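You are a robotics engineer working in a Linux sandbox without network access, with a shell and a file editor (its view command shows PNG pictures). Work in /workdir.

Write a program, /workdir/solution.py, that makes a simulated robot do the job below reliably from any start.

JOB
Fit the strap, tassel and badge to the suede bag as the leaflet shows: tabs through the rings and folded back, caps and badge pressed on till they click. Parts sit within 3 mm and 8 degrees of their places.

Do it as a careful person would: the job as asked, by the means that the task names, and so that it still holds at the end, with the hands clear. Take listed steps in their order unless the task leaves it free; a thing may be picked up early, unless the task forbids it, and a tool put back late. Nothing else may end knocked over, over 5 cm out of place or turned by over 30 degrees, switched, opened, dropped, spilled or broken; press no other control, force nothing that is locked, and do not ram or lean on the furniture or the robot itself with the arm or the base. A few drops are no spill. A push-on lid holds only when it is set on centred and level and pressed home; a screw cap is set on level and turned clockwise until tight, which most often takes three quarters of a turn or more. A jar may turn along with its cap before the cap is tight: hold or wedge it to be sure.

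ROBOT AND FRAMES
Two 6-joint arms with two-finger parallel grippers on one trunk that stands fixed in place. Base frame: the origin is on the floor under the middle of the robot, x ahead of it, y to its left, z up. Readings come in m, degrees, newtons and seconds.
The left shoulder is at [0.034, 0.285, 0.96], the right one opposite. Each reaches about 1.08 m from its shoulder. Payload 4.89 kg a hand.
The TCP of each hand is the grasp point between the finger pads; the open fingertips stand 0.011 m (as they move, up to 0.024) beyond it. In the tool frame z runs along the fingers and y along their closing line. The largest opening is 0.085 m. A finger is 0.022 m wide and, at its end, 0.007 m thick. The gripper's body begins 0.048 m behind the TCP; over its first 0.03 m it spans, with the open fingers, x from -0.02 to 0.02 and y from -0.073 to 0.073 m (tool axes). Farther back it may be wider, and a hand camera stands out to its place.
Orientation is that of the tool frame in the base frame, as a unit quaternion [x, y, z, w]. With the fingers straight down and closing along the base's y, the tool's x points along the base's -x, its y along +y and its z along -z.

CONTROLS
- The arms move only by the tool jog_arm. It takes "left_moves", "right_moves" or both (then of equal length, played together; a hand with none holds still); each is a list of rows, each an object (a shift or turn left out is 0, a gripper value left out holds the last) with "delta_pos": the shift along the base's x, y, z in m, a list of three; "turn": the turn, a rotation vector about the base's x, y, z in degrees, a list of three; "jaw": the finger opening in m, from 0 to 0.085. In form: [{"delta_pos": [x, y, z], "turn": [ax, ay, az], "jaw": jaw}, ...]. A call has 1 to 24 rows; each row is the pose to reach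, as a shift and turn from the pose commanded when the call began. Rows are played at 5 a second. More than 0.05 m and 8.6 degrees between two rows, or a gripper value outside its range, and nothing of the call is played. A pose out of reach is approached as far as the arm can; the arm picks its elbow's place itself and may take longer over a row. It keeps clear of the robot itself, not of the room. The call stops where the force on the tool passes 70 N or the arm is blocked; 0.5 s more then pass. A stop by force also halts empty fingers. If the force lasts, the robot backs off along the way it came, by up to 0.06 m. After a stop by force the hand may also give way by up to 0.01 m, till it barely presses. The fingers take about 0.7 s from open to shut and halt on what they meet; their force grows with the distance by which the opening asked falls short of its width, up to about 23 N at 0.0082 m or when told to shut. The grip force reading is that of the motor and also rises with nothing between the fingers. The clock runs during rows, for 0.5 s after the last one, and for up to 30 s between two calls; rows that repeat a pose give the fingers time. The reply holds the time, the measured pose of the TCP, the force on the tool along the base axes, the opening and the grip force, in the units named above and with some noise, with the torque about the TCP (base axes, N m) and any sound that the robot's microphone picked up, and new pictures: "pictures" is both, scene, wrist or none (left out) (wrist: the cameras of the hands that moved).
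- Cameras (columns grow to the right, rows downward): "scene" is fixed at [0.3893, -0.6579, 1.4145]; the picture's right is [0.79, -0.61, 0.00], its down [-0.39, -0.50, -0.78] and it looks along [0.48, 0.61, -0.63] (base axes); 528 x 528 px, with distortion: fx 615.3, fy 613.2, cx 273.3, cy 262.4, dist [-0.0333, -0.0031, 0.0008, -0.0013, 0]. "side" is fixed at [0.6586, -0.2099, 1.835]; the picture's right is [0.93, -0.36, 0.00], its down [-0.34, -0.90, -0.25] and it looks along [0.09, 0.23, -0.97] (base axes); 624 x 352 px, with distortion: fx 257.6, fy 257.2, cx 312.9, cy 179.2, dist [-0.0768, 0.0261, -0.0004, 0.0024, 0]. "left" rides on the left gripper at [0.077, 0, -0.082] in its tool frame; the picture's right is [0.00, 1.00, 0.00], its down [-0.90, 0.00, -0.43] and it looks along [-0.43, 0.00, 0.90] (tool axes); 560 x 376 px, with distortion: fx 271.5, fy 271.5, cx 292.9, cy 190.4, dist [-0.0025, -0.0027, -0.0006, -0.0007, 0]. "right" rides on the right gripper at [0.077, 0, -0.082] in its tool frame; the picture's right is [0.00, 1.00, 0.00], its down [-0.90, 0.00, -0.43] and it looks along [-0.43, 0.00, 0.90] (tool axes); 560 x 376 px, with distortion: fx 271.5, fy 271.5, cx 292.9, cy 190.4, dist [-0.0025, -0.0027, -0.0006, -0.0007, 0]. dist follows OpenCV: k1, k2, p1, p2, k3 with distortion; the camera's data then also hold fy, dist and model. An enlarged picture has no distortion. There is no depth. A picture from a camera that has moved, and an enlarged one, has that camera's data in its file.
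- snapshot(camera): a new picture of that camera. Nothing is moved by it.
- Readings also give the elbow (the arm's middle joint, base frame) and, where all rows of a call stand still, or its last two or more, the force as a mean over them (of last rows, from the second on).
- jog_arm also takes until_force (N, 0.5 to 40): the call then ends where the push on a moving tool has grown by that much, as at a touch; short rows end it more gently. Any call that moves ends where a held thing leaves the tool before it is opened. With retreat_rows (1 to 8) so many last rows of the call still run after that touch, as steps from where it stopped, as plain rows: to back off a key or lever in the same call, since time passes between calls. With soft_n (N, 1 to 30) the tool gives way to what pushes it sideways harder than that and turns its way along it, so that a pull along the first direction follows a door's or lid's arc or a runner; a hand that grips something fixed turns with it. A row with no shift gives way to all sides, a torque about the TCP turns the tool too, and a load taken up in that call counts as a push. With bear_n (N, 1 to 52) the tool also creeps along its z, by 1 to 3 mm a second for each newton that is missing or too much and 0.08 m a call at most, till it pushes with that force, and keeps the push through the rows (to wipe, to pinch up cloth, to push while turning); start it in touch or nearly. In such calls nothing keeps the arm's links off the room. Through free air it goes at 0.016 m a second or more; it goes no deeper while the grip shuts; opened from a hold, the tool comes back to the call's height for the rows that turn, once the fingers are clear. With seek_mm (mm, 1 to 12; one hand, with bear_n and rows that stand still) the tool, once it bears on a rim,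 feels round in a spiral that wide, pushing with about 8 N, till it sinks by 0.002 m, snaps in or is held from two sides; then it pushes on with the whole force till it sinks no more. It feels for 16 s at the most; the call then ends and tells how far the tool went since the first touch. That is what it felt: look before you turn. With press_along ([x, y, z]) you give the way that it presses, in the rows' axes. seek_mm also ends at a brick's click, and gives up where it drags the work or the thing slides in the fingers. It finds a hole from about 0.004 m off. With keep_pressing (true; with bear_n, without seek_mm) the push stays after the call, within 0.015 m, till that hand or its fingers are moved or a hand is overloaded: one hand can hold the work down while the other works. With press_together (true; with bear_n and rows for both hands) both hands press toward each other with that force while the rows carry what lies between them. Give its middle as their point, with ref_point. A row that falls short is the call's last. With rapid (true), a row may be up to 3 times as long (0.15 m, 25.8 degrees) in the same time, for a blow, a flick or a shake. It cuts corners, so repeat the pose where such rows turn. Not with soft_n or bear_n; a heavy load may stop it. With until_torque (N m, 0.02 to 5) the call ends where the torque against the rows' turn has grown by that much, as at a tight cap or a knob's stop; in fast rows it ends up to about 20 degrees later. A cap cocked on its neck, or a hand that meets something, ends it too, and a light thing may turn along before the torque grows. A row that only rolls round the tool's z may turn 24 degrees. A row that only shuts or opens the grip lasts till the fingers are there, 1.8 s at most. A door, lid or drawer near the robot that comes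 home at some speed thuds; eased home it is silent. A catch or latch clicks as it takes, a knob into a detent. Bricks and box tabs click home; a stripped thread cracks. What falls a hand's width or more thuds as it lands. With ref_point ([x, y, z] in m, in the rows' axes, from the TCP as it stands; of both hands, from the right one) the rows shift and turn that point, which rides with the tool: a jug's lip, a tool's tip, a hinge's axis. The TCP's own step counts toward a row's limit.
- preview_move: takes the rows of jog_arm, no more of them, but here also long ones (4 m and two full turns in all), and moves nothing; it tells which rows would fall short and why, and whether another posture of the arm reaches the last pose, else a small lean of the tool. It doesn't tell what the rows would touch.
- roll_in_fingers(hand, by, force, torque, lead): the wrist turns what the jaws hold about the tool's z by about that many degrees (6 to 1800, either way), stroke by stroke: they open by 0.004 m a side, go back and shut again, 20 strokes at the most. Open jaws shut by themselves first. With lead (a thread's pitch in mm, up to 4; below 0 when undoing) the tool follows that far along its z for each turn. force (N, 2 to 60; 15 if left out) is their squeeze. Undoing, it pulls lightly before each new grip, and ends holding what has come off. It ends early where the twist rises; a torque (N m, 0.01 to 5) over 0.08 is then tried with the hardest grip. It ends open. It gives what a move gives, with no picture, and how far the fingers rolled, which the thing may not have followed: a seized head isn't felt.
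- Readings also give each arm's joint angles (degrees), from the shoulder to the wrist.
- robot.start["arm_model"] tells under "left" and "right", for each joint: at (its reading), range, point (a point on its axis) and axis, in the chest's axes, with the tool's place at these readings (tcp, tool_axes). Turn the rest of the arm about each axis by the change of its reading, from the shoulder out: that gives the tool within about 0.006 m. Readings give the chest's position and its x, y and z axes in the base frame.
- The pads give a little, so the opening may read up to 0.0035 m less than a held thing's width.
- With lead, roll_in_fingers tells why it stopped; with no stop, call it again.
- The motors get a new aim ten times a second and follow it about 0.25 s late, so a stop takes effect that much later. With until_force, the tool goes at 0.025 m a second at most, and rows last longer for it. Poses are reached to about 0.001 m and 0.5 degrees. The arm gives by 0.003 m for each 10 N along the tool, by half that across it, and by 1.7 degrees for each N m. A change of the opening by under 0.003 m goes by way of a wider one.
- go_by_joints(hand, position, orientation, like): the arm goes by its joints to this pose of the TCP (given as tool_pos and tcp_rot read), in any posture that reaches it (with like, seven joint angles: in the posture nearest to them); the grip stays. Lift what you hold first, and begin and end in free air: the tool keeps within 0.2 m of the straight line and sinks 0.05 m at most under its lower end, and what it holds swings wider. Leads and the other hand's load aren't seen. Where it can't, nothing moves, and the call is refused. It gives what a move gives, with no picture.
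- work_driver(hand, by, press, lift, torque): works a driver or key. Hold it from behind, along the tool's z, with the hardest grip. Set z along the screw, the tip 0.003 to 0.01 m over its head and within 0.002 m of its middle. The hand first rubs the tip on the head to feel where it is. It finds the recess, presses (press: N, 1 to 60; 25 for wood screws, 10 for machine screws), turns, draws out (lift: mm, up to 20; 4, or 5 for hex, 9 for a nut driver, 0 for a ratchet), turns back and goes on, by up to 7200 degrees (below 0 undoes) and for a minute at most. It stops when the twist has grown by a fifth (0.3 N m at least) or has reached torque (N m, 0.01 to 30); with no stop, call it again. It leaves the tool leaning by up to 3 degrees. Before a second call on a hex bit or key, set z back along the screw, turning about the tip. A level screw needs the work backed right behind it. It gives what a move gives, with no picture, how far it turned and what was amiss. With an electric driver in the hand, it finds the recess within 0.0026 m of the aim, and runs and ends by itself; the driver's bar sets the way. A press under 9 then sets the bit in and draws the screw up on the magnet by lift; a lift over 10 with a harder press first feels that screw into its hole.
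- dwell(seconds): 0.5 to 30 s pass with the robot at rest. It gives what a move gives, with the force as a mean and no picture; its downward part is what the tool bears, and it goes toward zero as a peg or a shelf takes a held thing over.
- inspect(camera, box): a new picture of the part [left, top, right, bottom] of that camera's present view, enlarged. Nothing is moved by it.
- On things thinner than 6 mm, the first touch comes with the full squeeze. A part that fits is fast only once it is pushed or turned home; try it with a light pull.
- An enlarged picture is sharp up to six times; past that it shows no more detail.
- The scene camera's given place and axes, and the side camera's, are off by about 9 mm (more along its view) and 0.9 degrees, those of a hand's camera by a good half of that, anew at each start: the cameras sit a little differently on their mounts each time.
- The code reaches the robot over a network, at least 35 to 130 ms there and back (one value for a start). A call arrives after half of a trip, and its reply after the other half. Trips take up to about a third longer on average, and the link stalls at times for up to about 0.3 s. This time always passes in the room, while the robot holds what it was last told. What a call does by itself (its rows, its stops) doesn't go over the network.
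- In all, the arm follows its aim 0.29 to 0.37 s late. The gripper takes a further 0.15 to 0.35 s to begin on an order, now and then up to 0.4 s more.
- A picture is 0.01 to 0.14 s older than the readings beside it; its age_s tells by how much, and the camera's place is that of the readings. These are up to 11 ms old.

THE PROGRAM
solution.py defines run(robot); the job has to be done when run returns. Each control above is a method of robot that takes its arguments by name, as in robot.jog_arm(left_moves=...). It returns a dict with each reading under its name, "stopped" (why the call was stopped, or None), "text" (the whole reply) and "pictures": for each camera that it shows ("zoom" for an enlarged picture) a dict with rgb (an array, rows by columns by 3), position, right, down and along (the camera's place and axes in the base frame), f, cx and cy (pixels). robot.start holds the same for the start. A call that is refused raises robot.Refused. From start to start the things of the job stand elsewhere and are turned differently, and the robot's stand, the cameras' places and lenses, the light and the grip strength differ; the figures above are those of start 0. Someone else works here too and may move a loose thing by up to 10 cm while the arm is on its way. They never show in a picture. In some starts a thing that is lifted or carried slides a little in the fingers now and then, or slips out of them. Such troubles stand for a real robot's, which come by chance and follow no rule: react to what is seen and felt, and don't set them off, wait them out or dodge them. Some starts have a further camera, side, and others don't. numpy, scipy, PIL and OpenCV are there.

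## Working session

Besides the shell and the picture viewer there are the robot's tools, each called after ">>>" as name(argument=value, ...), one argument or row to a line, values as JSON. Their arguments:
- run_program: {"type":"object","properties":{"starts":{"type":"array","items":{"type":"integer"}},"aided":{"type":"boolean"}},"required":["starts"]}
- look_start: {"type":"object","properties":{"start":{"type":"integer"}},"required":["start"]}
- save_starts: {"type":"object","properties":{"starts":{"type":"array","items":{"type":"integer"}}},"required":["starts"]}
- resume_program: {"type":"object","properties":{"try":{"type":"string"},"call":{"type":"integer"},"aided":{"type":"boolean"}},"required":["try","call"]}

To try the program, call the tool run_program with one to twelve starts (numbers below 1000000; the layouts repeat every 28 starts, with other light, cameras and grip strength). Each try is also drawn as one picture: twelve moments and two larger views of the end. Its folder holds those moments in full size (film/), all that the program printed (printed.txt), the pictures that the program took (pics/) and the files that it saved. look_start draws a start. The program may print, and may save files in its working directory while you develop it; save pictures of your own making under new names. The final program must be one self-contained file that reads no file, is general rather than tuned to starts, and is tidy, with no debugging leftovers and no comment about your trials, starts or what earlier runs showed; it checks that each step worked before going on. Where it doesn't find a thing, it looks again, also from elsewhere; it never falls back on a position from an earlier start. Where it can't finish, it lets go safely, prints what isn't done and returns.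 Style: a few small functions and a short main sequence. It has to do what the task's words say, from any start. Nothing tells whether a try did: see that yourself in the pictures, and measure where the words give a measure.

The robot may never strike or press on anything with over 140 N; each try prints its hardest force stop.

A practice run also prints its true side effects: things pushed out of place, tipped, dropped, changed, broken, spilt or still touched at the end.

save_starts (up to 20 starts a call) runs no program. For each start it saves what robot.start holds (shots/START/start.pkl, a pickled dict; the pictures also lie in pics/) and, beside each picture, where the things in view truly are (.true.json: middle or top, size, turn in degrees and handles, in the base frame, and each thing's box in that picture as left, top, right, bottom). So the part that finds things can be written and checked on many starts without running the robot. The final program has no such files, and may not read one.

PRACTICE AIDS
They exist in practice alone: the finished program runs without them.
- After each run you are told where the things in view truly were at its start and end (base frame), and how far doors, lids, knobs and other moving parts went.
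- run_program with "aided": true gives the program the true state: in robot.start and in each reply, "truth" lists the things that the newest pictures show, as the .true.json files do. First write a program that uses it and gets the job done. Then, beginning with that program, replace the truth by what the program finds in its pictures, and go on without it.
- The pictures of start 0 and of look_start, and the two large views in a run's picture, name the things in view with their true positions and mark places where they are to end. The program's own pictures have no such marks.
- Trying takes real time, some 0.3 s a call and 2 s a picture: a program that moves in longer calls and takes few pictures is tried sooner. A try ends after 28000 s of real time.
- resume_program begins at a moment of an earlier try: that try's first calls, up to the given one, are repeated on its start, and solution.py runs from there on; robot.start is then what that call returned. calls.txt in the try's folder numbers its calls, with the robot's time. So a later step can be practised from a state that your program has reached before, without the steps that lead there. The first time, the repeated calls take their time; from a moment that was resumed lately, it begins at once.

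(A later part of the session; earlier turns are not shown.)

```bash
cd /workdir && ls -la . src dev && cat src/a_motion.py src/b_shapes.py
```

```text
.:
total 52
drwxr-xr-x  9 agent agent  4096 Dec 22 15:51 .
drwxr-xr-x 22 root  root   4096 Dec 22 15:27 ..
drwxr-xr-x  2 agent agent  4096 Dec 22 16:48 dev
drwxr-xr-x  2 agent agent  4096 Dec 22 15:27 pics
drwxr-xr-x 25 agent agent  4096 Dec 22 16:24 runs
drwxr-xr-x 16 agent agent  4096 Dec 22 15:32 shots
-rw-r--r--  1 agent agent 11902 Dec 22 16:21 solution.py
drwxr-xr-x  2 agent agent  4096 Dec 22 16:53 src
drwxr-xr-x  3 agent agent  4096 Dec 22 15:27 start0
drwxr-xr-x  2 agent agent  4096 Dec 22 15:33 v

dev:
total 92
drwxr-xr-x 2 agent agent 4096 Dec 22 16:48 .
drwxr-xr-x 9 agent agent 4096 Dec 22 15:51 ..
-rw-r--r-- 1 agent agent 3265 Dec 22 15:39 ba0.py
-rw-r--r-- 1 agent agent 5312 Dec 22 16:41 ba1.py
-rw-r--r-- 1 agent agent 4723 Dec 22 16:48 ba2.py
-rw-r--r-- 1 agent agent 3955 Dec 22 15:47 base0.py
-rw-r--r-- 1 agent agent 3657 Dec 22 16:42 cal.pkl
-rw-r--r-- 1 agent agent  718 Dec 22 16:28 data.py
-rw-r--r-- 1 agent agent 2060 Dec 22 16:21 devtools.py
-rw-r--r-- 1 agent agent 1427 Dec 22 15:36 e1.py
-rw-r--r-- 1 agent agent 1257 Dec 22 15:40 e2.py
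-rw-r--r-- 1 agent agent 2012 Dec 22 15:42 e3.py
-rw-r--r-- 1 agent agent 4904 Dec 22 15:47 e4.py
-rw-r--r-- 1 agent agent 3518 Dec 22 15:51 e5.py
-rw-r--r-- 1 agent agent 2265 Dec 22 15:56 e6.py
-rw-r--r-- 1 agent agent 2233 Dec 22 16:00 e7.py
-rw-r--r-- 1 agent agent 3040 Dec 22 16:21 e8.py
-rw-r--r-- 1 agent agent  738 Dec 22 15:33 mont.py
-rw-r--r-- 1 agent agent 1931 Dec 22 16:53 off.py
-rw-r--r-- 1 agent agent  611 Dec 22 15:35 tab.py

src:
total 44
drwxr-xr-x 2 agent agent  4096 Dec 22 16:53 .
drwxr-xr-x 9 agent agent  4096 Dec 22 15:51 ..
-rw-r--r-- 1 agent agent  6802 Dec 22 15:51 a_motion.py
-rw-r--r-- 1 agent agent  3267 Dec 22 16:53 b_shapes.py
-rw-r--r-- 1 agent agent  8080 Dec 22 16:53 c_things.py
-rw-r--r-- 1 agent agent 10197 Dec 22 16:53 d_vision.py
-rw-r--r-- 1 agent agent  2758 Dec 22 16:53 e_finding.py
"""Fits the strap, the tassel and the badge to the suede bag, in the order of the leaflet."""
import itertools

import cv2
import numpy as np
from scipy import ndimage
from scipy.spatial.transform import Rotation


class Setback(Exception):
    """A step did not work out."""


# ---------------------------------------------------------------- frames

UP = np.array([0.0, 0.0, 1.0])


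def shift(x=0.0, y=0.0, z=0.0):
    pose = np.eye(4)
    pose[:3, 3] = x, y, z
    return pose


def turn(x=0.0, y=0.0, z=0.0):
    """The pose of a rotation vector, in degrees."""
    pose = np.eye(4)
    pose[:3, :3] = cv2.Rodrigues(np.radians([x, y, z]))[0]
    return pose


def inverse(pose):
    back = np.eye(4)
    back[:3, :3] = pose[:3, :3].T
    back[:3, 3] = -pose[:3, 3] @ pose[:3, :3]
    return back


def carry(pose, points):
    return np.asarray(points, float) @ pose[:3, :3].T + pose[:3, 3]


def turn_between(start, goal):
    """The rotation vector from one pose to another, in degrees about the base's axes."""
    return Rotation.from_matrix(goal[:3, :3] @ start[:3, :3].T).as_rotvec(degrees=True)


def gap(one, other):
    return float(np.linalg.norm(one[:3, 3] - other[:3, 3]))


def angle(one, other):
    return float(np.linalg.norm(turn_between(one, other)))


def heading(pose):
    return float(np.degrees(np.arctan2(pose[1, 0], pose[0, 0])))


def tilt(pose):
    return float(np.degrees(np.arccos(np.clip(pose[2, 2], -1, 1))))


def wrapped(degrees):
    return (degrees + 180) % 360 - 180


def unit(vector):
    return vector / (np.linalg.norm(vector, axis=-1, keepdims=True) + 1e-12)


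def at_height(pose, z):
    return shift(z=z - pose[2, 3]) @ pose


def pointing(yaw, lean=0.0):
    """Fingers down, the camera behind them as seen along yaw, the tips swung ahead by lean."""
    return turn(z=yaw) @ turn(y=180 - lean)


# ---------------------------------------------------------------- arms

SIDES = {"left": 1, "right": -1}
ARM_BASE = np.array([0.06, 0.42, 0.96])
ARM_SPAN, WRIST_OFFSET, WRIST_LINK, HAND_LENGTH = 0.811, 0.134, 0.1, 0.242
ROLL_LIMIT = 172
ROW_SHIFT, ROW_TURN, MOST_ROWS = 0.046, 8.2, 24


def wrist_axes(side, position, along):
    """The wrist's middle, the elbow's axis and the direction of the wrist's link."""
    wrist = position - HAND_LENGTH * along
    x, y, _ = wrist - ARM_BASE * (1, SIDES[side], 1)
    swing = np.arctan2(y, x) + SIDES[side] * np.arcsin(min(1.0, WRIST_OFFSET / np.hypot(x, y)))
    across = np.array([-np.sin(swing), np.cos(swing), 0.0])
    return wrist, across, unit(np.cross(along, across))


def wrist_roll(side, pose):
    link = wrist_axes(side, pose[:3, 3], pose[:3, 2])[2]
    return float(np.degrees(np.arctan2(link @ pose[:3, 1], -link @ pose[:3, 0])))


def rolled(side, position, along, roll):
    """The tool's pose at a position, with the fingers along a direction and the wrist so rolled."""
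    link = wrist_axes(side, np.asarray(position), along)[2]
    pose = shift(*position)
    pose[:3, :3] = np.column_stack([-link, np.cross(link, along), along])
    return pose @ turn(z=roll)


def spare_reach(side, pose):
    """How much farther the arm could stretch at a pose; below zero where it cannot take it."""
    wrist, across, link = wrist_axes(side, pose[:3, 3], pose[:3, 2])
    forearm_end = wrist - WRIST_LINK * link + SIDES[side] * WRIST_OFFSET * across
    if abs(wrist_roll(side, pose)) > ROLL_LIMIT or abs(across @ pose[:3, 2]) > 0.85 or forearm_end[2] < 0.83:
        return -1.0
    return ARM_SPAN - float(np.linalg.norm(forearm_end - ARM_BASE * (1, SIDES[side], 1)))


def between(side, start, goal, share):
    """A pose on the straight way, with the wrist rolling the way round that its joint allows."""
    position, along = ((1 - share) * start[:3, i] + share * goal[:3, i] for i in (3, 2))
    roll = (1 - share) * wrist_roll(side, start) + share * wrist_roll(side, goal)
    return rolled(side, position, unit(along), roll)


def route(side, poses, step):
    """Poses a row apart along the way through the given ones."""
    rows = []
    for start, goal in zip(poses, poses[1:]):
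        coarse = [between(side, start, goal, share) for share in np.linspace(0, 1, 9)]
        sweep = 8 * max(angle(a, b) for a, b in zip(coarse, coarse[1:]))
        count = int(max(gap(start, goal) / step, sweep / ROW_TURN)) + 1
        rows += [between(side, start, goal, (i + 1) / count) for i in range(count)]
    return rows


def tip_length(width):
    """How far the fingertips stand beyond the TCP at an opening."""
    return float(np.interp(width, [0, 0.02, 0.045, 0.065, 0.085], [0.0242, 0.024, 0.0217, 0.0175, 0.011]))


class Body:
    """The robot with its newest readings."""

    def __init__(self, robot):
        self.robot = robot
        self.reading = dict(robot.start)
        self.left, self.right = Hand(self, "left"), Hand(self, "right")
        self.hands = (self.right, self.left)

    def call(self, name, **arguments):
        reply = getattr(self.robot, name)(**arguments)
        self.reading.update(reply)
        return reply

    def play(self, routes, jaw=None, **options):
        """Plays a list of poses for each hand, together; returns the last reply."""
        count = max(map(len, routes.values()))
        origin = {hand: hand.pose for hand in routes}
        for first in range(0, count, MOST_ROWS):
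            moves = {}
            for hand, poses in routes.items():
                part = [poses[min(i, len(poses) - 1)] for i in range(first, min(count, first + MOST_ROWS))]
                moves[hand.side + "_moves"] = [
                    {"delta_pos": (pose - origin[hand])[:3, 3].tolist(),
                     "turn": turn_between(origin[hand], pose).tolist(),
                     **({} if jaw is None else {"jaw": float(jaw)})} for pose in part]
                origin[hand] = part[-1]
            reply = self.call("jog_arm", **moves, **options)
            if reply["stopped"]:
                break
        return reply


class Hand:
    """One arm with its gripper and its camera."""

    def __init__(self, body, side):
        self.body, self.side = body, side

    @property
    def pose(self):
        pose = shift(*self.body.reading[self.side + "_tool_pos"])
        pose[:3, :3] = Rotation.from_quat(self.body.reading[self.side + "_tcp_rot"]).as_matrix()
        return pose

    @property
    def width(self):
        return self.body.reading[self.side + "_width"]

    @property
    def force(self):
        return np.array(self.body.reading[self.side + "_contact_force"])

    def move(self, *poses, step=ROW_SHIFT, **options):
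        return self.body.play({self: route(self.side, [self.pose, *poses], step)}, **options)

    def grip(self, jaw):
        return self.body.call("jog_arm", **{self.side + "_moves": [{"jaw": float(jaw)}]})


# ---------------------------------------------------------------- outlines

# An outline is a table of samples: place (3), direction (3), outward direction (3), the radius of
# the rounding, and the least and most that the outward direction may face the eye for it to show.

def line(start, end, outward=(0, 0, 0), radius=0.0, facing=(-1, 1), pitch=0.003):
    start, end = np.array(start, float), np.array(end, float)
    count = max(1, round(np.linalg.norm(end - start) / pitch + 0.01))
    places = start + np.outer((np.arange(count) + 0.5) / count, end - start)
    rest = [*unit(end - start), *unit(np.array(outward, float)), radius, *facing]
    return np.hstack([places, np.tile(rest, (count, 1))])


def wire(points, radius, pitch=0.003):
    """Both flanks of a round wire."""
    return np.vstack([line(*ends[::way], radius=radius, pitch=pitch)
                      for ends in zip(points, points[1:]) for way in (1, -1)])


def block(low, high, rounding=0.0, pitch=0.003):
    """A box: a sharp one shows every edge in sight, a rounded one only its silhouette."""
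    middle, half = np.add(low, high) / 2, np.abs(np.subtract(high, low)) / 2 - rounding
    edges = []
    for axis, first, second in itertools.product(range(3), (-1, 1), (-1, 1)):
        along, outward = np.roll([1, 0, 0], axis), np.roll([0, first, second], axis)
        edges.append(line(middle + half * (outward - along), middle + half * (outward + along), outward,
                          rounding, (-0.71, 0.71 if rounding else 1), pitch))
    return np.vstack(edges)


def hoop(radius, z, slope=90.0, facing=(0.2, 1), count=24):
    """A circle about the z axis, on a surface whose normal rises by slope."""
    around = (np.arange(count) + 0.5) * 2 * np.pi / count
    spoke = np.column_stack([np.cos(around), np.sin(around), np.zeros(count)])
    outward = np.cos(np.radians(slope)) * spoke + np.sin(np.radians(slope)) * UP
    return np.hstack([radius * spoke + z * UP, np.cross(UP, spoke), outward, np.tile([0, *facing], (count, 1))])


def placed(pose, outline):
    turned = [outline[:, i:i + 3] @ pose[:3, :3].T for i in (3, 6)]
    return np.hstack([carry(pose, outline[:, :3]), *turned, outline[:, 9:]])


def grid(xs, ys, zs):
    return np.array(list(itertools.product(*map(np.atleast_1d, (xs, ys, zs)))), float)


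class Shape:
    """The look of a thing: its outline, and points of it by colour."""

    def __init__(self, *outlines, **colours):
        self.outline = table = np.vstack(outlines).astype(np.float32)
        self.place, self.along, self.outward = table[:, 0:3], table[:, 3:6], table[:, 6:9]
        self.radius, self.least, self.most = table[:, 9:].T
        self.colours = {name: np.pad(points, ((0, 0), (0, 6 - points.shape[1]))) for name, points in colours.items()}

    def rim(self, eyes):
        """For each eye, in the shape's frame: the points of the outline and which of them show."""
        normal = unit(np.cross(self.along, self.place - eyes[:, None].astype(np.float32)))
        facing = -np.sum(np.cross(normal, self.along) * self.outward, -1)
        normal *= np.where(np.sum(normal * self.outward, -1) < 0, -1, 1)[..., None]
        return self.place + self.radius[:, None] * normal, (facing >= self.least) & (facing <= self.most)
```

```bash
cd /workdir && cat src/c_things.py src/d_vision.py src/e_finding.py
```

```text
# ---------------------------------------------------------------- the things of the job

TABLE = 0.74
BOARD_TOP, RAIL_TOP, BAG_TOP = TABLE + 0.009, TABLE + 0.018, TABLE + 0.056
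STUD_TOP = 0.0135


class Tab:
    """A tab of the bag. In the frame of its root it folds toward -y, and its part lies toward +y."""

    def __init__(self, name, root, length, studs):
        self.name, self.root, self.length = name, root, length
        self.studs = [at_height(root @ shift(y=-distance), 0) for distance in studs]
        base = block((-0.0123, -0.0125, -0.0067), (0.0123, 0.0005 - length, -0.0015))
        stud = np.vstack([hoop(0.0016, STUD_TOP - 0.0012, 45, (-0.7, 1), 12), wire([(0, 0, 0.009), (0, 0, 0.012)], 0.00165, 0.001)])
        self.base = np.vstack([placed(root, base), *(placed(pose, stud) for pose in self.studs)])
        blade = block((-0.0122, -0.00135, 0), (0.0122, 0.00135, length))
        holes = [placed(shift(z=distance + 0.001) @ turn(x=side), hoop(0.0032, 0.00135, facing=(0.4, 1), count=12))
                 for distance in studs for side in (90, -90)]
        self.shape = Shape(blade[blade[:, 2] > 0.001], *holes, leather=grid([-0.008, 0.008], 0, np.linspace(0.3, 0.9, 5) * length))

    def blade(self, fold):
        return self.root @ turn(x=fold)


class Part:
    """A kind of loose part: how it looks, how it may lie and where it can be held."""

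    def __init__(self, name, shape, size, colour, heart, rests, holds, width, contact):
        self.name, self.shape, self.size = name, shape, np.array(size)
        self.colour, self.heart = colour, np.array(heart)   # what it is spotted by, and where that is on it
        self.rests = rests                                  # its poses on level ground
        self.holds, self.width = holds, width               # frames whose y is a closing line
        self.contact = contact                              # where the pads bear, in such a frame


def d_ring(bar, upto):
    arc = [(0.01685 * np.cos(a), bar + 0.0112 + 0.0167 * np.sin(a), 0) for a in np.radians(np.arange(0, upto + 1, 10))]
    side = np.array([(0.01685, bar + 0.002, 0), *arc])
    return np.vstack([wire(points, 0.0016) for points in (side, side * (-1, 1, 1), [(-0.015, bar, 0), (0.015, bar, 0)])])


def facing_up(points, way=1):
    """Coloured points that show from one side only."""
    return np.hstack([points, np.tile(way * UP, (len(points), 1))])


def bag_shape(*more):
    piping = [[(-0.105, y, -0.004), (0.105, y, -0.004)] for y in (0.1032, -0.1093)]
    piping += [[(side * 0.1397, -0.07, -0.004), (side * 0.152, 0.08, -0.004)] for side in (1, -1)]
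    band = [line((-0.105, y, 0.0006), (0.105, y, 0.0006), pitch=0.004) for y in (-0.0647, -0.0901)]
    band += [line((side * 0.1199, -0.066, 0.0006), (side * 0.1177, -0.08, 0.0006)) for side in (1, -1)]
    plate = placed(PLATE, block((-0.0161, -0.0061, 0.0003), (0.0161, 0.0061, 0.0035)))
    return Shape(*(wire(ends, 0.00155, 0.007) for ends in piping), *band, plate, *(tab.base for tab in TABS), *more,
                 suede=grid([-0.125, -0.05, -0.03, 0.03, 0.05, 0.125], np.linspace(-0.05, 0.085, 5), 0),
                 leather=np.vstack([grid(np.linspace(-0.1, 0.1, 9), -0.078, 0), grid([-0.09, 0.09], [0.025, 0.043], 0.005)]))


def cap_shape():
    profile = [(0.007, 0, 0.002), (0.0055, 0, 0.0034), (0.003, 0, 0.0046), (0, 0, 0.005)]
    ribs = np.vstack([line(low, high, np.cross((0, 1, 0), np.subtract(high, low)), facing=(-0.1, 0.1), pitch=0.0015)
                      for low, high in zip(profile, profile[1:])])
    return Shape(hoop(0.00697, -0.005, -45, (-0.71, 1), 36), hoop(0.007, 0.002, 22, (-0.38, 1), 36),
                 hoop(0.0022, -0.005, -90, count=20), wire([(0, 0, -0.0045), (0, 0, 0.0015)], 0.007, 0.0012),
                 *(placed(turn(z=around), ribs) for around in range(0, 360, 30)),
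                 chrome=grid([-0.003, 0, 0.003], [-0.003, 0, 0.003], 0), no_chrome=hoop(0.012, 0, count=12)[:, :3])


def rolls(*degrees):
    return [turn(y=each) for each in degrees]


FAR_TAB = Tab("right-hand tab", shift(0.09, 0.075, 0.007), 0.0564, (0.021, 0.043))
NEAR_TAB = Tab("left-hand tab", shift(-0.09, 0.075, 0.007), 0.0564, (0.021, 0.043))
MIDDLE_TAB = Tab("middle tab", shift(0, 0.029, 0.007) @ turn(z=180), 0.0372, (0.024,))
STRAP_TABS, TABS = (FAR_TAB, NEAR_TAB), (FAR_TAB, NEAR_TAB, MIDDLE_TAB)
PLATE = shift(0.0749, -0.0369, 0)
BAG = bag_shape()
BAG_CORNERS = np.array([(side * x, y, 0) for side in (1, -1) for x, y in
                        ((0.11, -0.111), (0.139, -0.092), (0.156, 0.092), (0.135, 0.12))])

RAILS = [((-0.075, y - 0.007, 0), (0.075, y + 0.007, RAIL_TOP - BOARD_TOP)) for y in (0.011, 0.0812)]
BOARD = Shape(block((-0.1, -0.1197, -0.009), (0.1, 0.1197, 0), 0.0005, 0.008), *(block(*rail, pitch=0.008) for rail in RAILS),
              wood=grid(np.linspace(-0.085, 0.085, 5), np.linspace(-0.105, 0.105, 6), 0),
              no_wood=np.vstack([grid([-0.115, 0.115], [-0.08, 0, 0.08], -0.009), grid([-0.07, 0, 0.07], [-0.135, 0.135], -0.009)]))

RING = Part(
    "strap ring",
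    Shape(d_ring(-0.032, 40), block((-0.0118, -0.0088, -0.0048), (0.0118, 0.033, 0.0048), 0.002),
          placed(shift(y=0.0128), hoop(0.0036, 0.0066, facing=(-0.05, 1), count=16)),
          leather=np.vstack([facing_up(grid([-0.006, 0.006], [-0.003, 0.003, 0.022, 0.028], 0), 0),
                             facing_up(grid([-0.001, 0.001], [0.012, 0.014], -0.006), -1)]),
          no_leather=grid([-0.008, 0, 0.008], [-0.02, -0.026], 0)),
    size=(0.037, 0.067, 0.01), colour="leather", heart=(0, 0.008, 0),
    rests=[shift(z=z) @ turn(y=roll) for z, roll in ((0.005, 0), (0.005, 180), (0.016, 90), (0.016, -90))],
    holds=[shift(y=0.015) @ turn(z=90)], width=0.024, contact=grid(np.linspace(-0.02, 0.016, 10), 0, [-0.003, -0.001, 0.001, 0.003]))

TASSEL = Part(
    "tassel",
    Shape(d_ring(-0.042, 70), *(wire([(0, start, 0), (0, end, 0)], radius) for start, end, radius in
                                ((-0.015, -0.005, 0.00485), (0.002, 0.011, 0.0079), (0.013, 0.04, 0.0084))),
          placed(turn(x=-90), np.vstack([hoop(0.0079, 0.011, 0), hoop(0.0084, 0.0431, 0)])),
          red=grid([-0.003, 0.003], [-0.01, 0.018, 0.025, 0.032, 0.039], 0), no_red=grid([-0.003, 0.003], [-0.03, 0.006], 0)),
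    size=(0.037, 0.087, 0.016), colour="red", heart=(0, 0.027, 0),
    rests=[shift(z=z) @ turn(y=roll) for z, roll in ((0.007, 0), (0.012, 35), (0.012, -35))],
    holds=[shift(y=0.014) @ roll @ turn(z=90) for roll in rolls(0, 12, -12, 24, -24)], width=0.0155,
    contact=grid(np.linspace(-0.012, 0.026, 10), 0, [-0.003, -0.001, 0.001]))

BADGE = Part(
    "badge",
    Shape(block((-0.0189, -0.009, -0.0035), (0.0189, 0.009, 0.0038), 0.0015),
          brass=grid(np.linspace(-0.015, 0.015, 5), [-0.005, 0.005], 0.0035)),
    size=(0.038, 0.018, 0.007), colour="brass", heart=(0, 0, 0), rests=[shift(z=0.0035)],
    holds=[shift()], width=0.018, contact=grid(np.linspace(-0.009, 0.009, 7), 0, [-0.0015, -0.0005, 0.0005, 0.0015, 0.0025]))

CAP = Part(
    "cap", cap_shape(), size=(0.014, 0.014, 0.01), colour="chrome", heart=(0, 0, 0),
    rests=[shift(z=z) @ turn(y=roll) for z, roll in ((0.005, 0), (0.005, 180), (0.007, 86))],
    holds=[shift(z=-0.001) @ turn(z=around) for around in range(0, 180, 15)], width=0.0136,
    contact=grid([-0.0015, 0.0015], 0, np.linspace(-0.0025, 0.003, 8)))


def finger_pieces(width, margin=0.0):
    """The corners of convex pieces that enclose the fingers, in the tool's frame."""
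    tip, inner = tip_length(width), width / 2
    sections = [(tip + margin, 0.008, inner, inner + 0.007), (tip - 0.003, 0.011, inner, inner + 0.0075),
                (tip - 0.014, 0.011, inner, inner + 0.013), (tip - 0.039, 0.011, inner, inner + 0.02),
                (tip - 0.043, 0.018, inner, inner + 0.028), (-0.05, 0.02, 0.012, max(inner + 0.031, 0.066))]
    rings = [grid([-half - margin, half + margin], [near - margin, far + margin], z) for z, half, near, far in sections]
    return [np.vstack(pair) * (1, side, 1) for pair in zip(rings, rings[1:]) for side in (1, -1)]


# ---------------------------------------------------------------- pictures

MOUNT = shift(0.077, 0, -0.082) @ turn(y=-25.47) @ turn(z=90)
EDGE_BINS = 12
# Middle and spread of each colour, in log(red / blue) and log(green / mean of red and blue).
COLOURS = {"table": (-0.28, 0.04, 0.16, 0.07), "suede": (0.85, 0.08, 0.2, 0.06), "wood": (0.63, 0.12, 0.2, 0.06),
           "leather": (0.52, -0.05, 0.25, 0.06), "brass": (1.16, 0.39, 0.4, 0.13), "red": (1.1, -0.36, 0.4, 0.13),
           "chrome": (0.03, 0.08, 0.17, 0.17)}


def edge_points(logs):
    """The edges of a picture, to a fraction of a pixel: their places, their normals' angles, their weights."""
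    smooth = cv2.GaussianBlur(logs, (0, 0), 0.8)
    dx, dy = (cv2.Scharr(smooth, cv2.CV_32F, i, 1 - i, scale=1 / 32) for i in (1, 0))
    xx, yy, xy = (dx * dx).mean(2), (dy * dy).mean(2), (dx * dy).mean(2)
    strength = np.sqrt(np.hypot(xx - yy, 2 * xy))
    grain, halo = max(0.008, 3.5 * np.percentile(strength, 40)), 0.2 * cv2.dilate(strength, np.ones((9, 9)))
    rows, columns = np.nonzero(strength > np.maximum(grain, halo))
    angles = np.arctan2(2 * xy[rows, columns], (xx - yy)[rows, columns]) / 2
    normals = np.column_stack([np.cos(angles), np.sin(angles)])
    places = np.column_stack([columns, rows])
    before, peak, after = (ndimage.map_coordinates(strength, (places + k * normals).T[::-1], order=1) for k in (-1, 0, 1))
    crest = (peak > before) & (peak >= after) & (np.minimum(before, after) > 0)
    offset = (after - before)[crest] / (2 * (2 * peak - before - after)[crest])
    return places[crest] + offset[:, None] * normals[crest], angles[crest], 1 / (1 + (0.015 / peak[crest]) ** 2)


class View:
    """A picture from a hand's camera, with its edges and colours."""

    def __init__(self, hand, picture):
        self.hand = hand
        self.tool = hand.offset @ camera_pose(picture) @ inverse(MOUNT)
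        self.focal, self.centre = picture["f"], np.array([picture["cx"], picture["cy"]]) - 0.5
        self.logs = np.log(np.asarray(picture["rgb"], np.float32) + 6)
        self.size = self.logs.shape[1::-1]
        self.clear = self.clear_of_fingers(hand.width)
        self.maps = {}
        places, angles, weights = edge_points(np.log(np.asarray(picture["rgb"], np.float32) + 25))
        keep = self.sample(self.clear, places)
        self.weights = np.append(weights[keep], 0)
        self.index_edges(places[keep], angles[keep])

    @property
    def pose(self):
        return self.tool @ self.hand.mount

    def pixels(self, points):
        """Where points in the camera's frame are in the picture."""
        return self.centre + self.focal * points[..., :2] / np.maximum(points[..., 2:], 0.01)

    def project(self, points):
        return self.pixels(carry(inverse(self.pose), points))

    def cells(self, pixels):
        return tuple(np.clip(pixels[..., i] + 0.5, 0, self.size[i] - 1).astype(int) for i in (1, 0))

    def sample(self, image, pixels):
        return image[self.cells(pixels)]

    def clear_of_fingers(self, width):
        clear = np.zeros(self.logs.shape[:2], np.uint8)
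        clear[2:-2, 2:-2] = 1
        for piece in finger_pieces(width, margin=0.0005):
            corners = self.pixels(carry(inverse(self.hand.mount), piece))
            cv2.fillConvexPoly(clear, cv2.convexHull(corners.round().astype(np.int32)), 0)
        return clear > 0

    def index_edges(self, places, angles):
        """Notes for each pixel and direction the nearest edge, and for each edge its plane through the eye."""
        normals = np.column_stack([np.cos(angles), np.sin(angles)])
        planes = unit(np.column_stack([normals, -np.sum(normals * (places - self.centre), 1) / self.focal]))
        self.places = np.vstack([places, [1e4, 1e4]]).astype(np.float32)
        self.planes = np.vstack([planes, [0, 0, 0]]).astype(np.float32)
        self.nearest = np.full((EDGE_BINS, *self.clear.shape), -1, np.int32)
        for k in range(EDGE_BINS):
            chosen = np.flatnonzero(np.abs(np.sin(angles - k * np.pi / EDGE_BINS)) < 0.29)
            if len(chosen):
                numbers = np.full(self.clear.shape, -1, np.int32)
                numbers[self.cells(places[chosen])] = chosen
                labels = cv2.distanceTransformWithLabels(np.uint8(numbers < 0), cv2.DIST_L2, 5,
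                                                         labelType=cv2.DIST_LABEL_PIXEL)[1]
                self.nearest[k] = numbers[numbers >= 0][labels - 1]

    def colour(self, name):
        """How well each pixel has a colour, from 0 to 1."""
        if name not in self.maps:
            red, green, blue = cv2.split(cv2.blur(self.logs, (3, 3)))
            warm, greenish, warm_spread, green_spread = COLOURS[name]
            misfit = ((red - blue - warm) / warm_spread) ** 2 + ((green - (red + blue) / 2 - greenish) / green_spread) ** 2
            self.maps[name] = self.clear / (1 + (misfit / 1.5) ** 2)
        return self.maps[name]

    def match(self, shape, poses):
        """For a shape at each pose: its outline in the camera's frame, which samples of it are in sight,
        and for each the nearest edge's plane, weight and distance."""
        local = (inverse(self.pose) @ poses).astype(np.float32)
        axes, origin = local[:, :3, :3].transpose(0, 2, 1), local[:, None, :3, 3]
        rim, shown = shape.rim(-(origin @ local[:, :3, :3])[:, 0])
        rim, along = rim @ axes + origin, shape.along @ axes
        course = along[..., :2] * rim[..., 2:] - rim[..., :2] * along[..., 2:]
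        bins = np.rint(np.arctan2(course[..., 0], -course[..., 1]) * EDGE_BINS / np.pi).astype(int) % EDGE_BINS
        pixels = self.pixels(rim)
        rows, columns = self.cells(pixels)
        edges = self.nearest[bins, rows, columns]
        apart = np.maximum(np.linalg.norm(self.places[edges] - pixels, axis=-1) - 1, 0) * np.abs(rim[..., 2]) / self.focal
        planes = self.planes[edges]
        miss = np.maximum(apart, np.abs(np.sum(planes * rim, -1)))
        return rim, shown & self.clear[rows, columns], planes, self.weights[edges], miss


def camera_pose(picture):
    pose = shift(*picture["position"])
    pose[:3, :3] = Rotation.from_matrix(np.transpose([picture[key] for key in ("right", "down", "along")])).as_matrix()
    return pose


# ---------------------------------------------------------------- fitting shapes to pictures

def colour_likeness(shape, views, poses):
    """How well the colours at each pose are the shape's, from 0 to 1."""
    shares = []
    for name, table in shape.colours.items():
        points, normals = (table[:, i:i + 3] @ poses[:, :3, :3].transpose(0, 2, 1) for i in (0, 3))
        points = points + poses[:, None, :3, 3]
        fitting, probed = 0.05, 0.1
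        for view in views:
            pixels = view.project(points)
            in_sight = view.sample(view.clear, pixels) & (np.sum(normals * (view.pose[:3, 3] - points), -1) >= 0)
            fit = view.sample(view.colour(name.removeprefix("no_")), pixels)
            fitting = fitting + np.sum(in_sight * (1 - fit if name.startswith("no_") else fit), 1)
            probed = probed + in_sight.sum(1)
        shares.append(fitting / probed)
    return np.mean(shares, 0)


def likeness(shape, views, poses, tolerance):
    """How well the pictures show a shape at each pose, from 0 to 1."""
    poses = np.reshape(poses, (-1, 4, 4))
    found, sought = 0.0, 0.0
    for view in views:
        _, shown, _, weights, miss = view.match(shape, poses)
        found = found + np.sum(shown * weights / (1 + (miss / tolerance) ** 2), 1)
        sought = sought + shown.sum(1) + 12 * shown.any(1)
    return found / np.maximum(sought, 1) * colour_likeness(shape, views, poses)


def settle(shape, views, poses, freedom, tolerances, axes=np.eye(4)):
    """Draws each pose to the nearest edges. freedom is how far it may well shift (m) and turn (degrees)
    along and about the given axes."""
    poses = np.array(poses, float).reshape(-1, 4, 4)
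    basis = np.kron(np.eye(2), axes[:3, :3]) * [*freedom[:3], *np.radians(freedom[3:])]
    gone = np.zeros((len(poses), 6, 1))
    for tolerance in tolerances:
        stiffness, pull = np.tile(np.eye(6), (len(poses), 1, 1)), -gone
        for view in views:
            rim, shown, planes, weights, miss = view.match(shape, poses)
            normals, levers = planes @ view.pose[:3, :3].T, carry(view.pose, rim) - poses[:, None, :3, 3]
            slopes = np.concatenate([normals, np.cross(levers, normals)], -1) @ basis
            weighted = slopes.transpose(0, 2, 1) * (shown * weights * (tolerance / (tolerance ** 2 + miss ** 2)) ** 2)[:, None]
            stiffness = stiffness + weighted @ slopes
            pull = pull - weighted @ np.sum(planes * rim, -1, keepdims=True)
        step = np.linalg.solve(stiffness, pull)
        gone += step
        twist = step[..., 0] @ basis.T
        poses[:, :3, :3] = Rotation.from_rotvec(twist[:, 3:]).as_matrix() @ poses[:, :3, :3]
        poses[:, :3, 3] += twist[:, :3]
    return poses


def search(shape, views, seeds, freedom, reach, tolerance, count=1, axes=np.eye(4)):
    """The best fits that lie apart, as (likeness, pose), from seeds that are off by up to reach."""
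    poses = np.reshape(seeds, (-1, 4, 4))
    for keep, tolerances in zip((48, 16, 6), np.split(np.geomspace(reach, tolerance, 12), 3)):
        scores = np.concatenate([likeness(shape, views, poses[i:i + 200], tolerances[0]) for i in range(0, len(poses), 200)])
        poses = settle(shape, views, poses[np.concatenate(clusters(poses, scores, count, keep))], freedom, tolerances, axes)
    scores = likeness(shape, views, poses, tolerance)
    return [(float(scores[best]), poses[best]) for best, in clusters(poses, scores, count, 1)]


def clusters(poses, scores, count, keep):
    """The indices of the best poses, round each of the best places."""
    order = np.argsort(-scores)
    groups = []
    while len(order) and len(groups) < count:
        near = np.linalg.norm(poses[order, :3, 3] - poses[order[0], :3, 3], axis=1) < (0.012 if count > 1 else 9)
        groups.append(order[near][:max(1, keep // min(count, 4))])
        order = order[~near]
    return groups


# ---------------------------------------------------------------- finding things

FLAT, LOOSE = (0.01, 0.01, 0.0001, 0, 0, 10), (0.01, 0.01, 0.003, 6, 6, 10)
AREA_CORNER, AREA_SIZE = np.array([0.44, -0.86]), np.array([0.72, 1.72])


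def area_cells(cell, z):
    """The middles of the cells of a plan of the work area."""
    xs, ys = (corner + cell * np.arange(round(size / cell)) for corner, size in zip(AREA_CORNER, AREA_SIZE))
    return np.dstack([*np.meshgrid(xs, ys, indexing="ij"), np.full((len(xs), len(ys)), z)])


def colour_plan(views, colour, cells):
    """The most that any picture shows of a colour at each cell; -1 where none shows the cell."""
    plans = []
    for view in views:
        pixels = view.project(cells)
        plans.append(np.where(view.sample(view.clear, pixels), view.sample(view.colour(colour), pixels), -1))
    return np.max(plans, 0).astype(np.float32)


def spots(views, colour, z, size, count, allowed=None):
    """Where patches of a colour and of about a size are, the clearest first."""
    cell = max(0.002, size / 12)
    cells = area_cells(cell, z)
    plan = colour_plan(views, colour, cells).clip(0)
    patch = cv2.GaussianBlur(plan, (0, 0), 0.25 * size / cell)
    patch -= cv2.morphologyEx(patch, cv2.MORPH_OPEN, np.ones((round(2 * size / cell) | 1,) * 2))
    peaks = (patch > 0.1) & (patch == ndimage.maximum_filter(patch, round(0.5 * size / cell)))
    found = cells[peaks][np.argsort(-patch[peaks])]
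    return (found[allowed(found)] if allowed else found)[:count]


def scattered(poses, spread, step, heights=0.0):
    """Copies of poses, shifted over a square."""
    span = np.arange(-spread, spread + step / 2, step)
    return np.array([shift(*offset) for offset in grid(span, span, heights)])[:, None] @ np.reshape(poses, (-1, 4, 4))


def lying_poses(part, ground, yaw_step):
    """The ways a part may lie with its heart over a point of the ground."""
    poses = np.array([turn(z=yaw) for yaw in range(0, 360, yaw_step)])[:, None] @ np.array(part.rests)
    return shift(*ground) @ poses.reshape(-1, 4, 4) @ shift(*-part.heart)


def find_flat(shape, views, colour, z):
    """The likeness and pose of a large thing that lies level with its top at height z."""
    seeds = [shift(*spot) @ turn(z=yaw) for spot in spots(views, colour, z, 0.2, 3) for yaw in range(0, 360, 12)]
    if not seeds:
        return 0.0, None
    seeds = scattered(seeds, 0.06, 0.015).reshape(-1, 4, 4)
    seeds = seeds[np.argsort(-colour_likeness(shape, views, seeds))[:150]]
    return max((search(shape, [view], seeds, (0.02, 0.02, 0.001, 0.1, 0.1, 10), 0.012, 0.001)[0] for view in views
                if view.sample(view.clear, view.project(seeds[0, :3, 3]))), key=lambda fit: fit[0], default=(0.0, None))
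```

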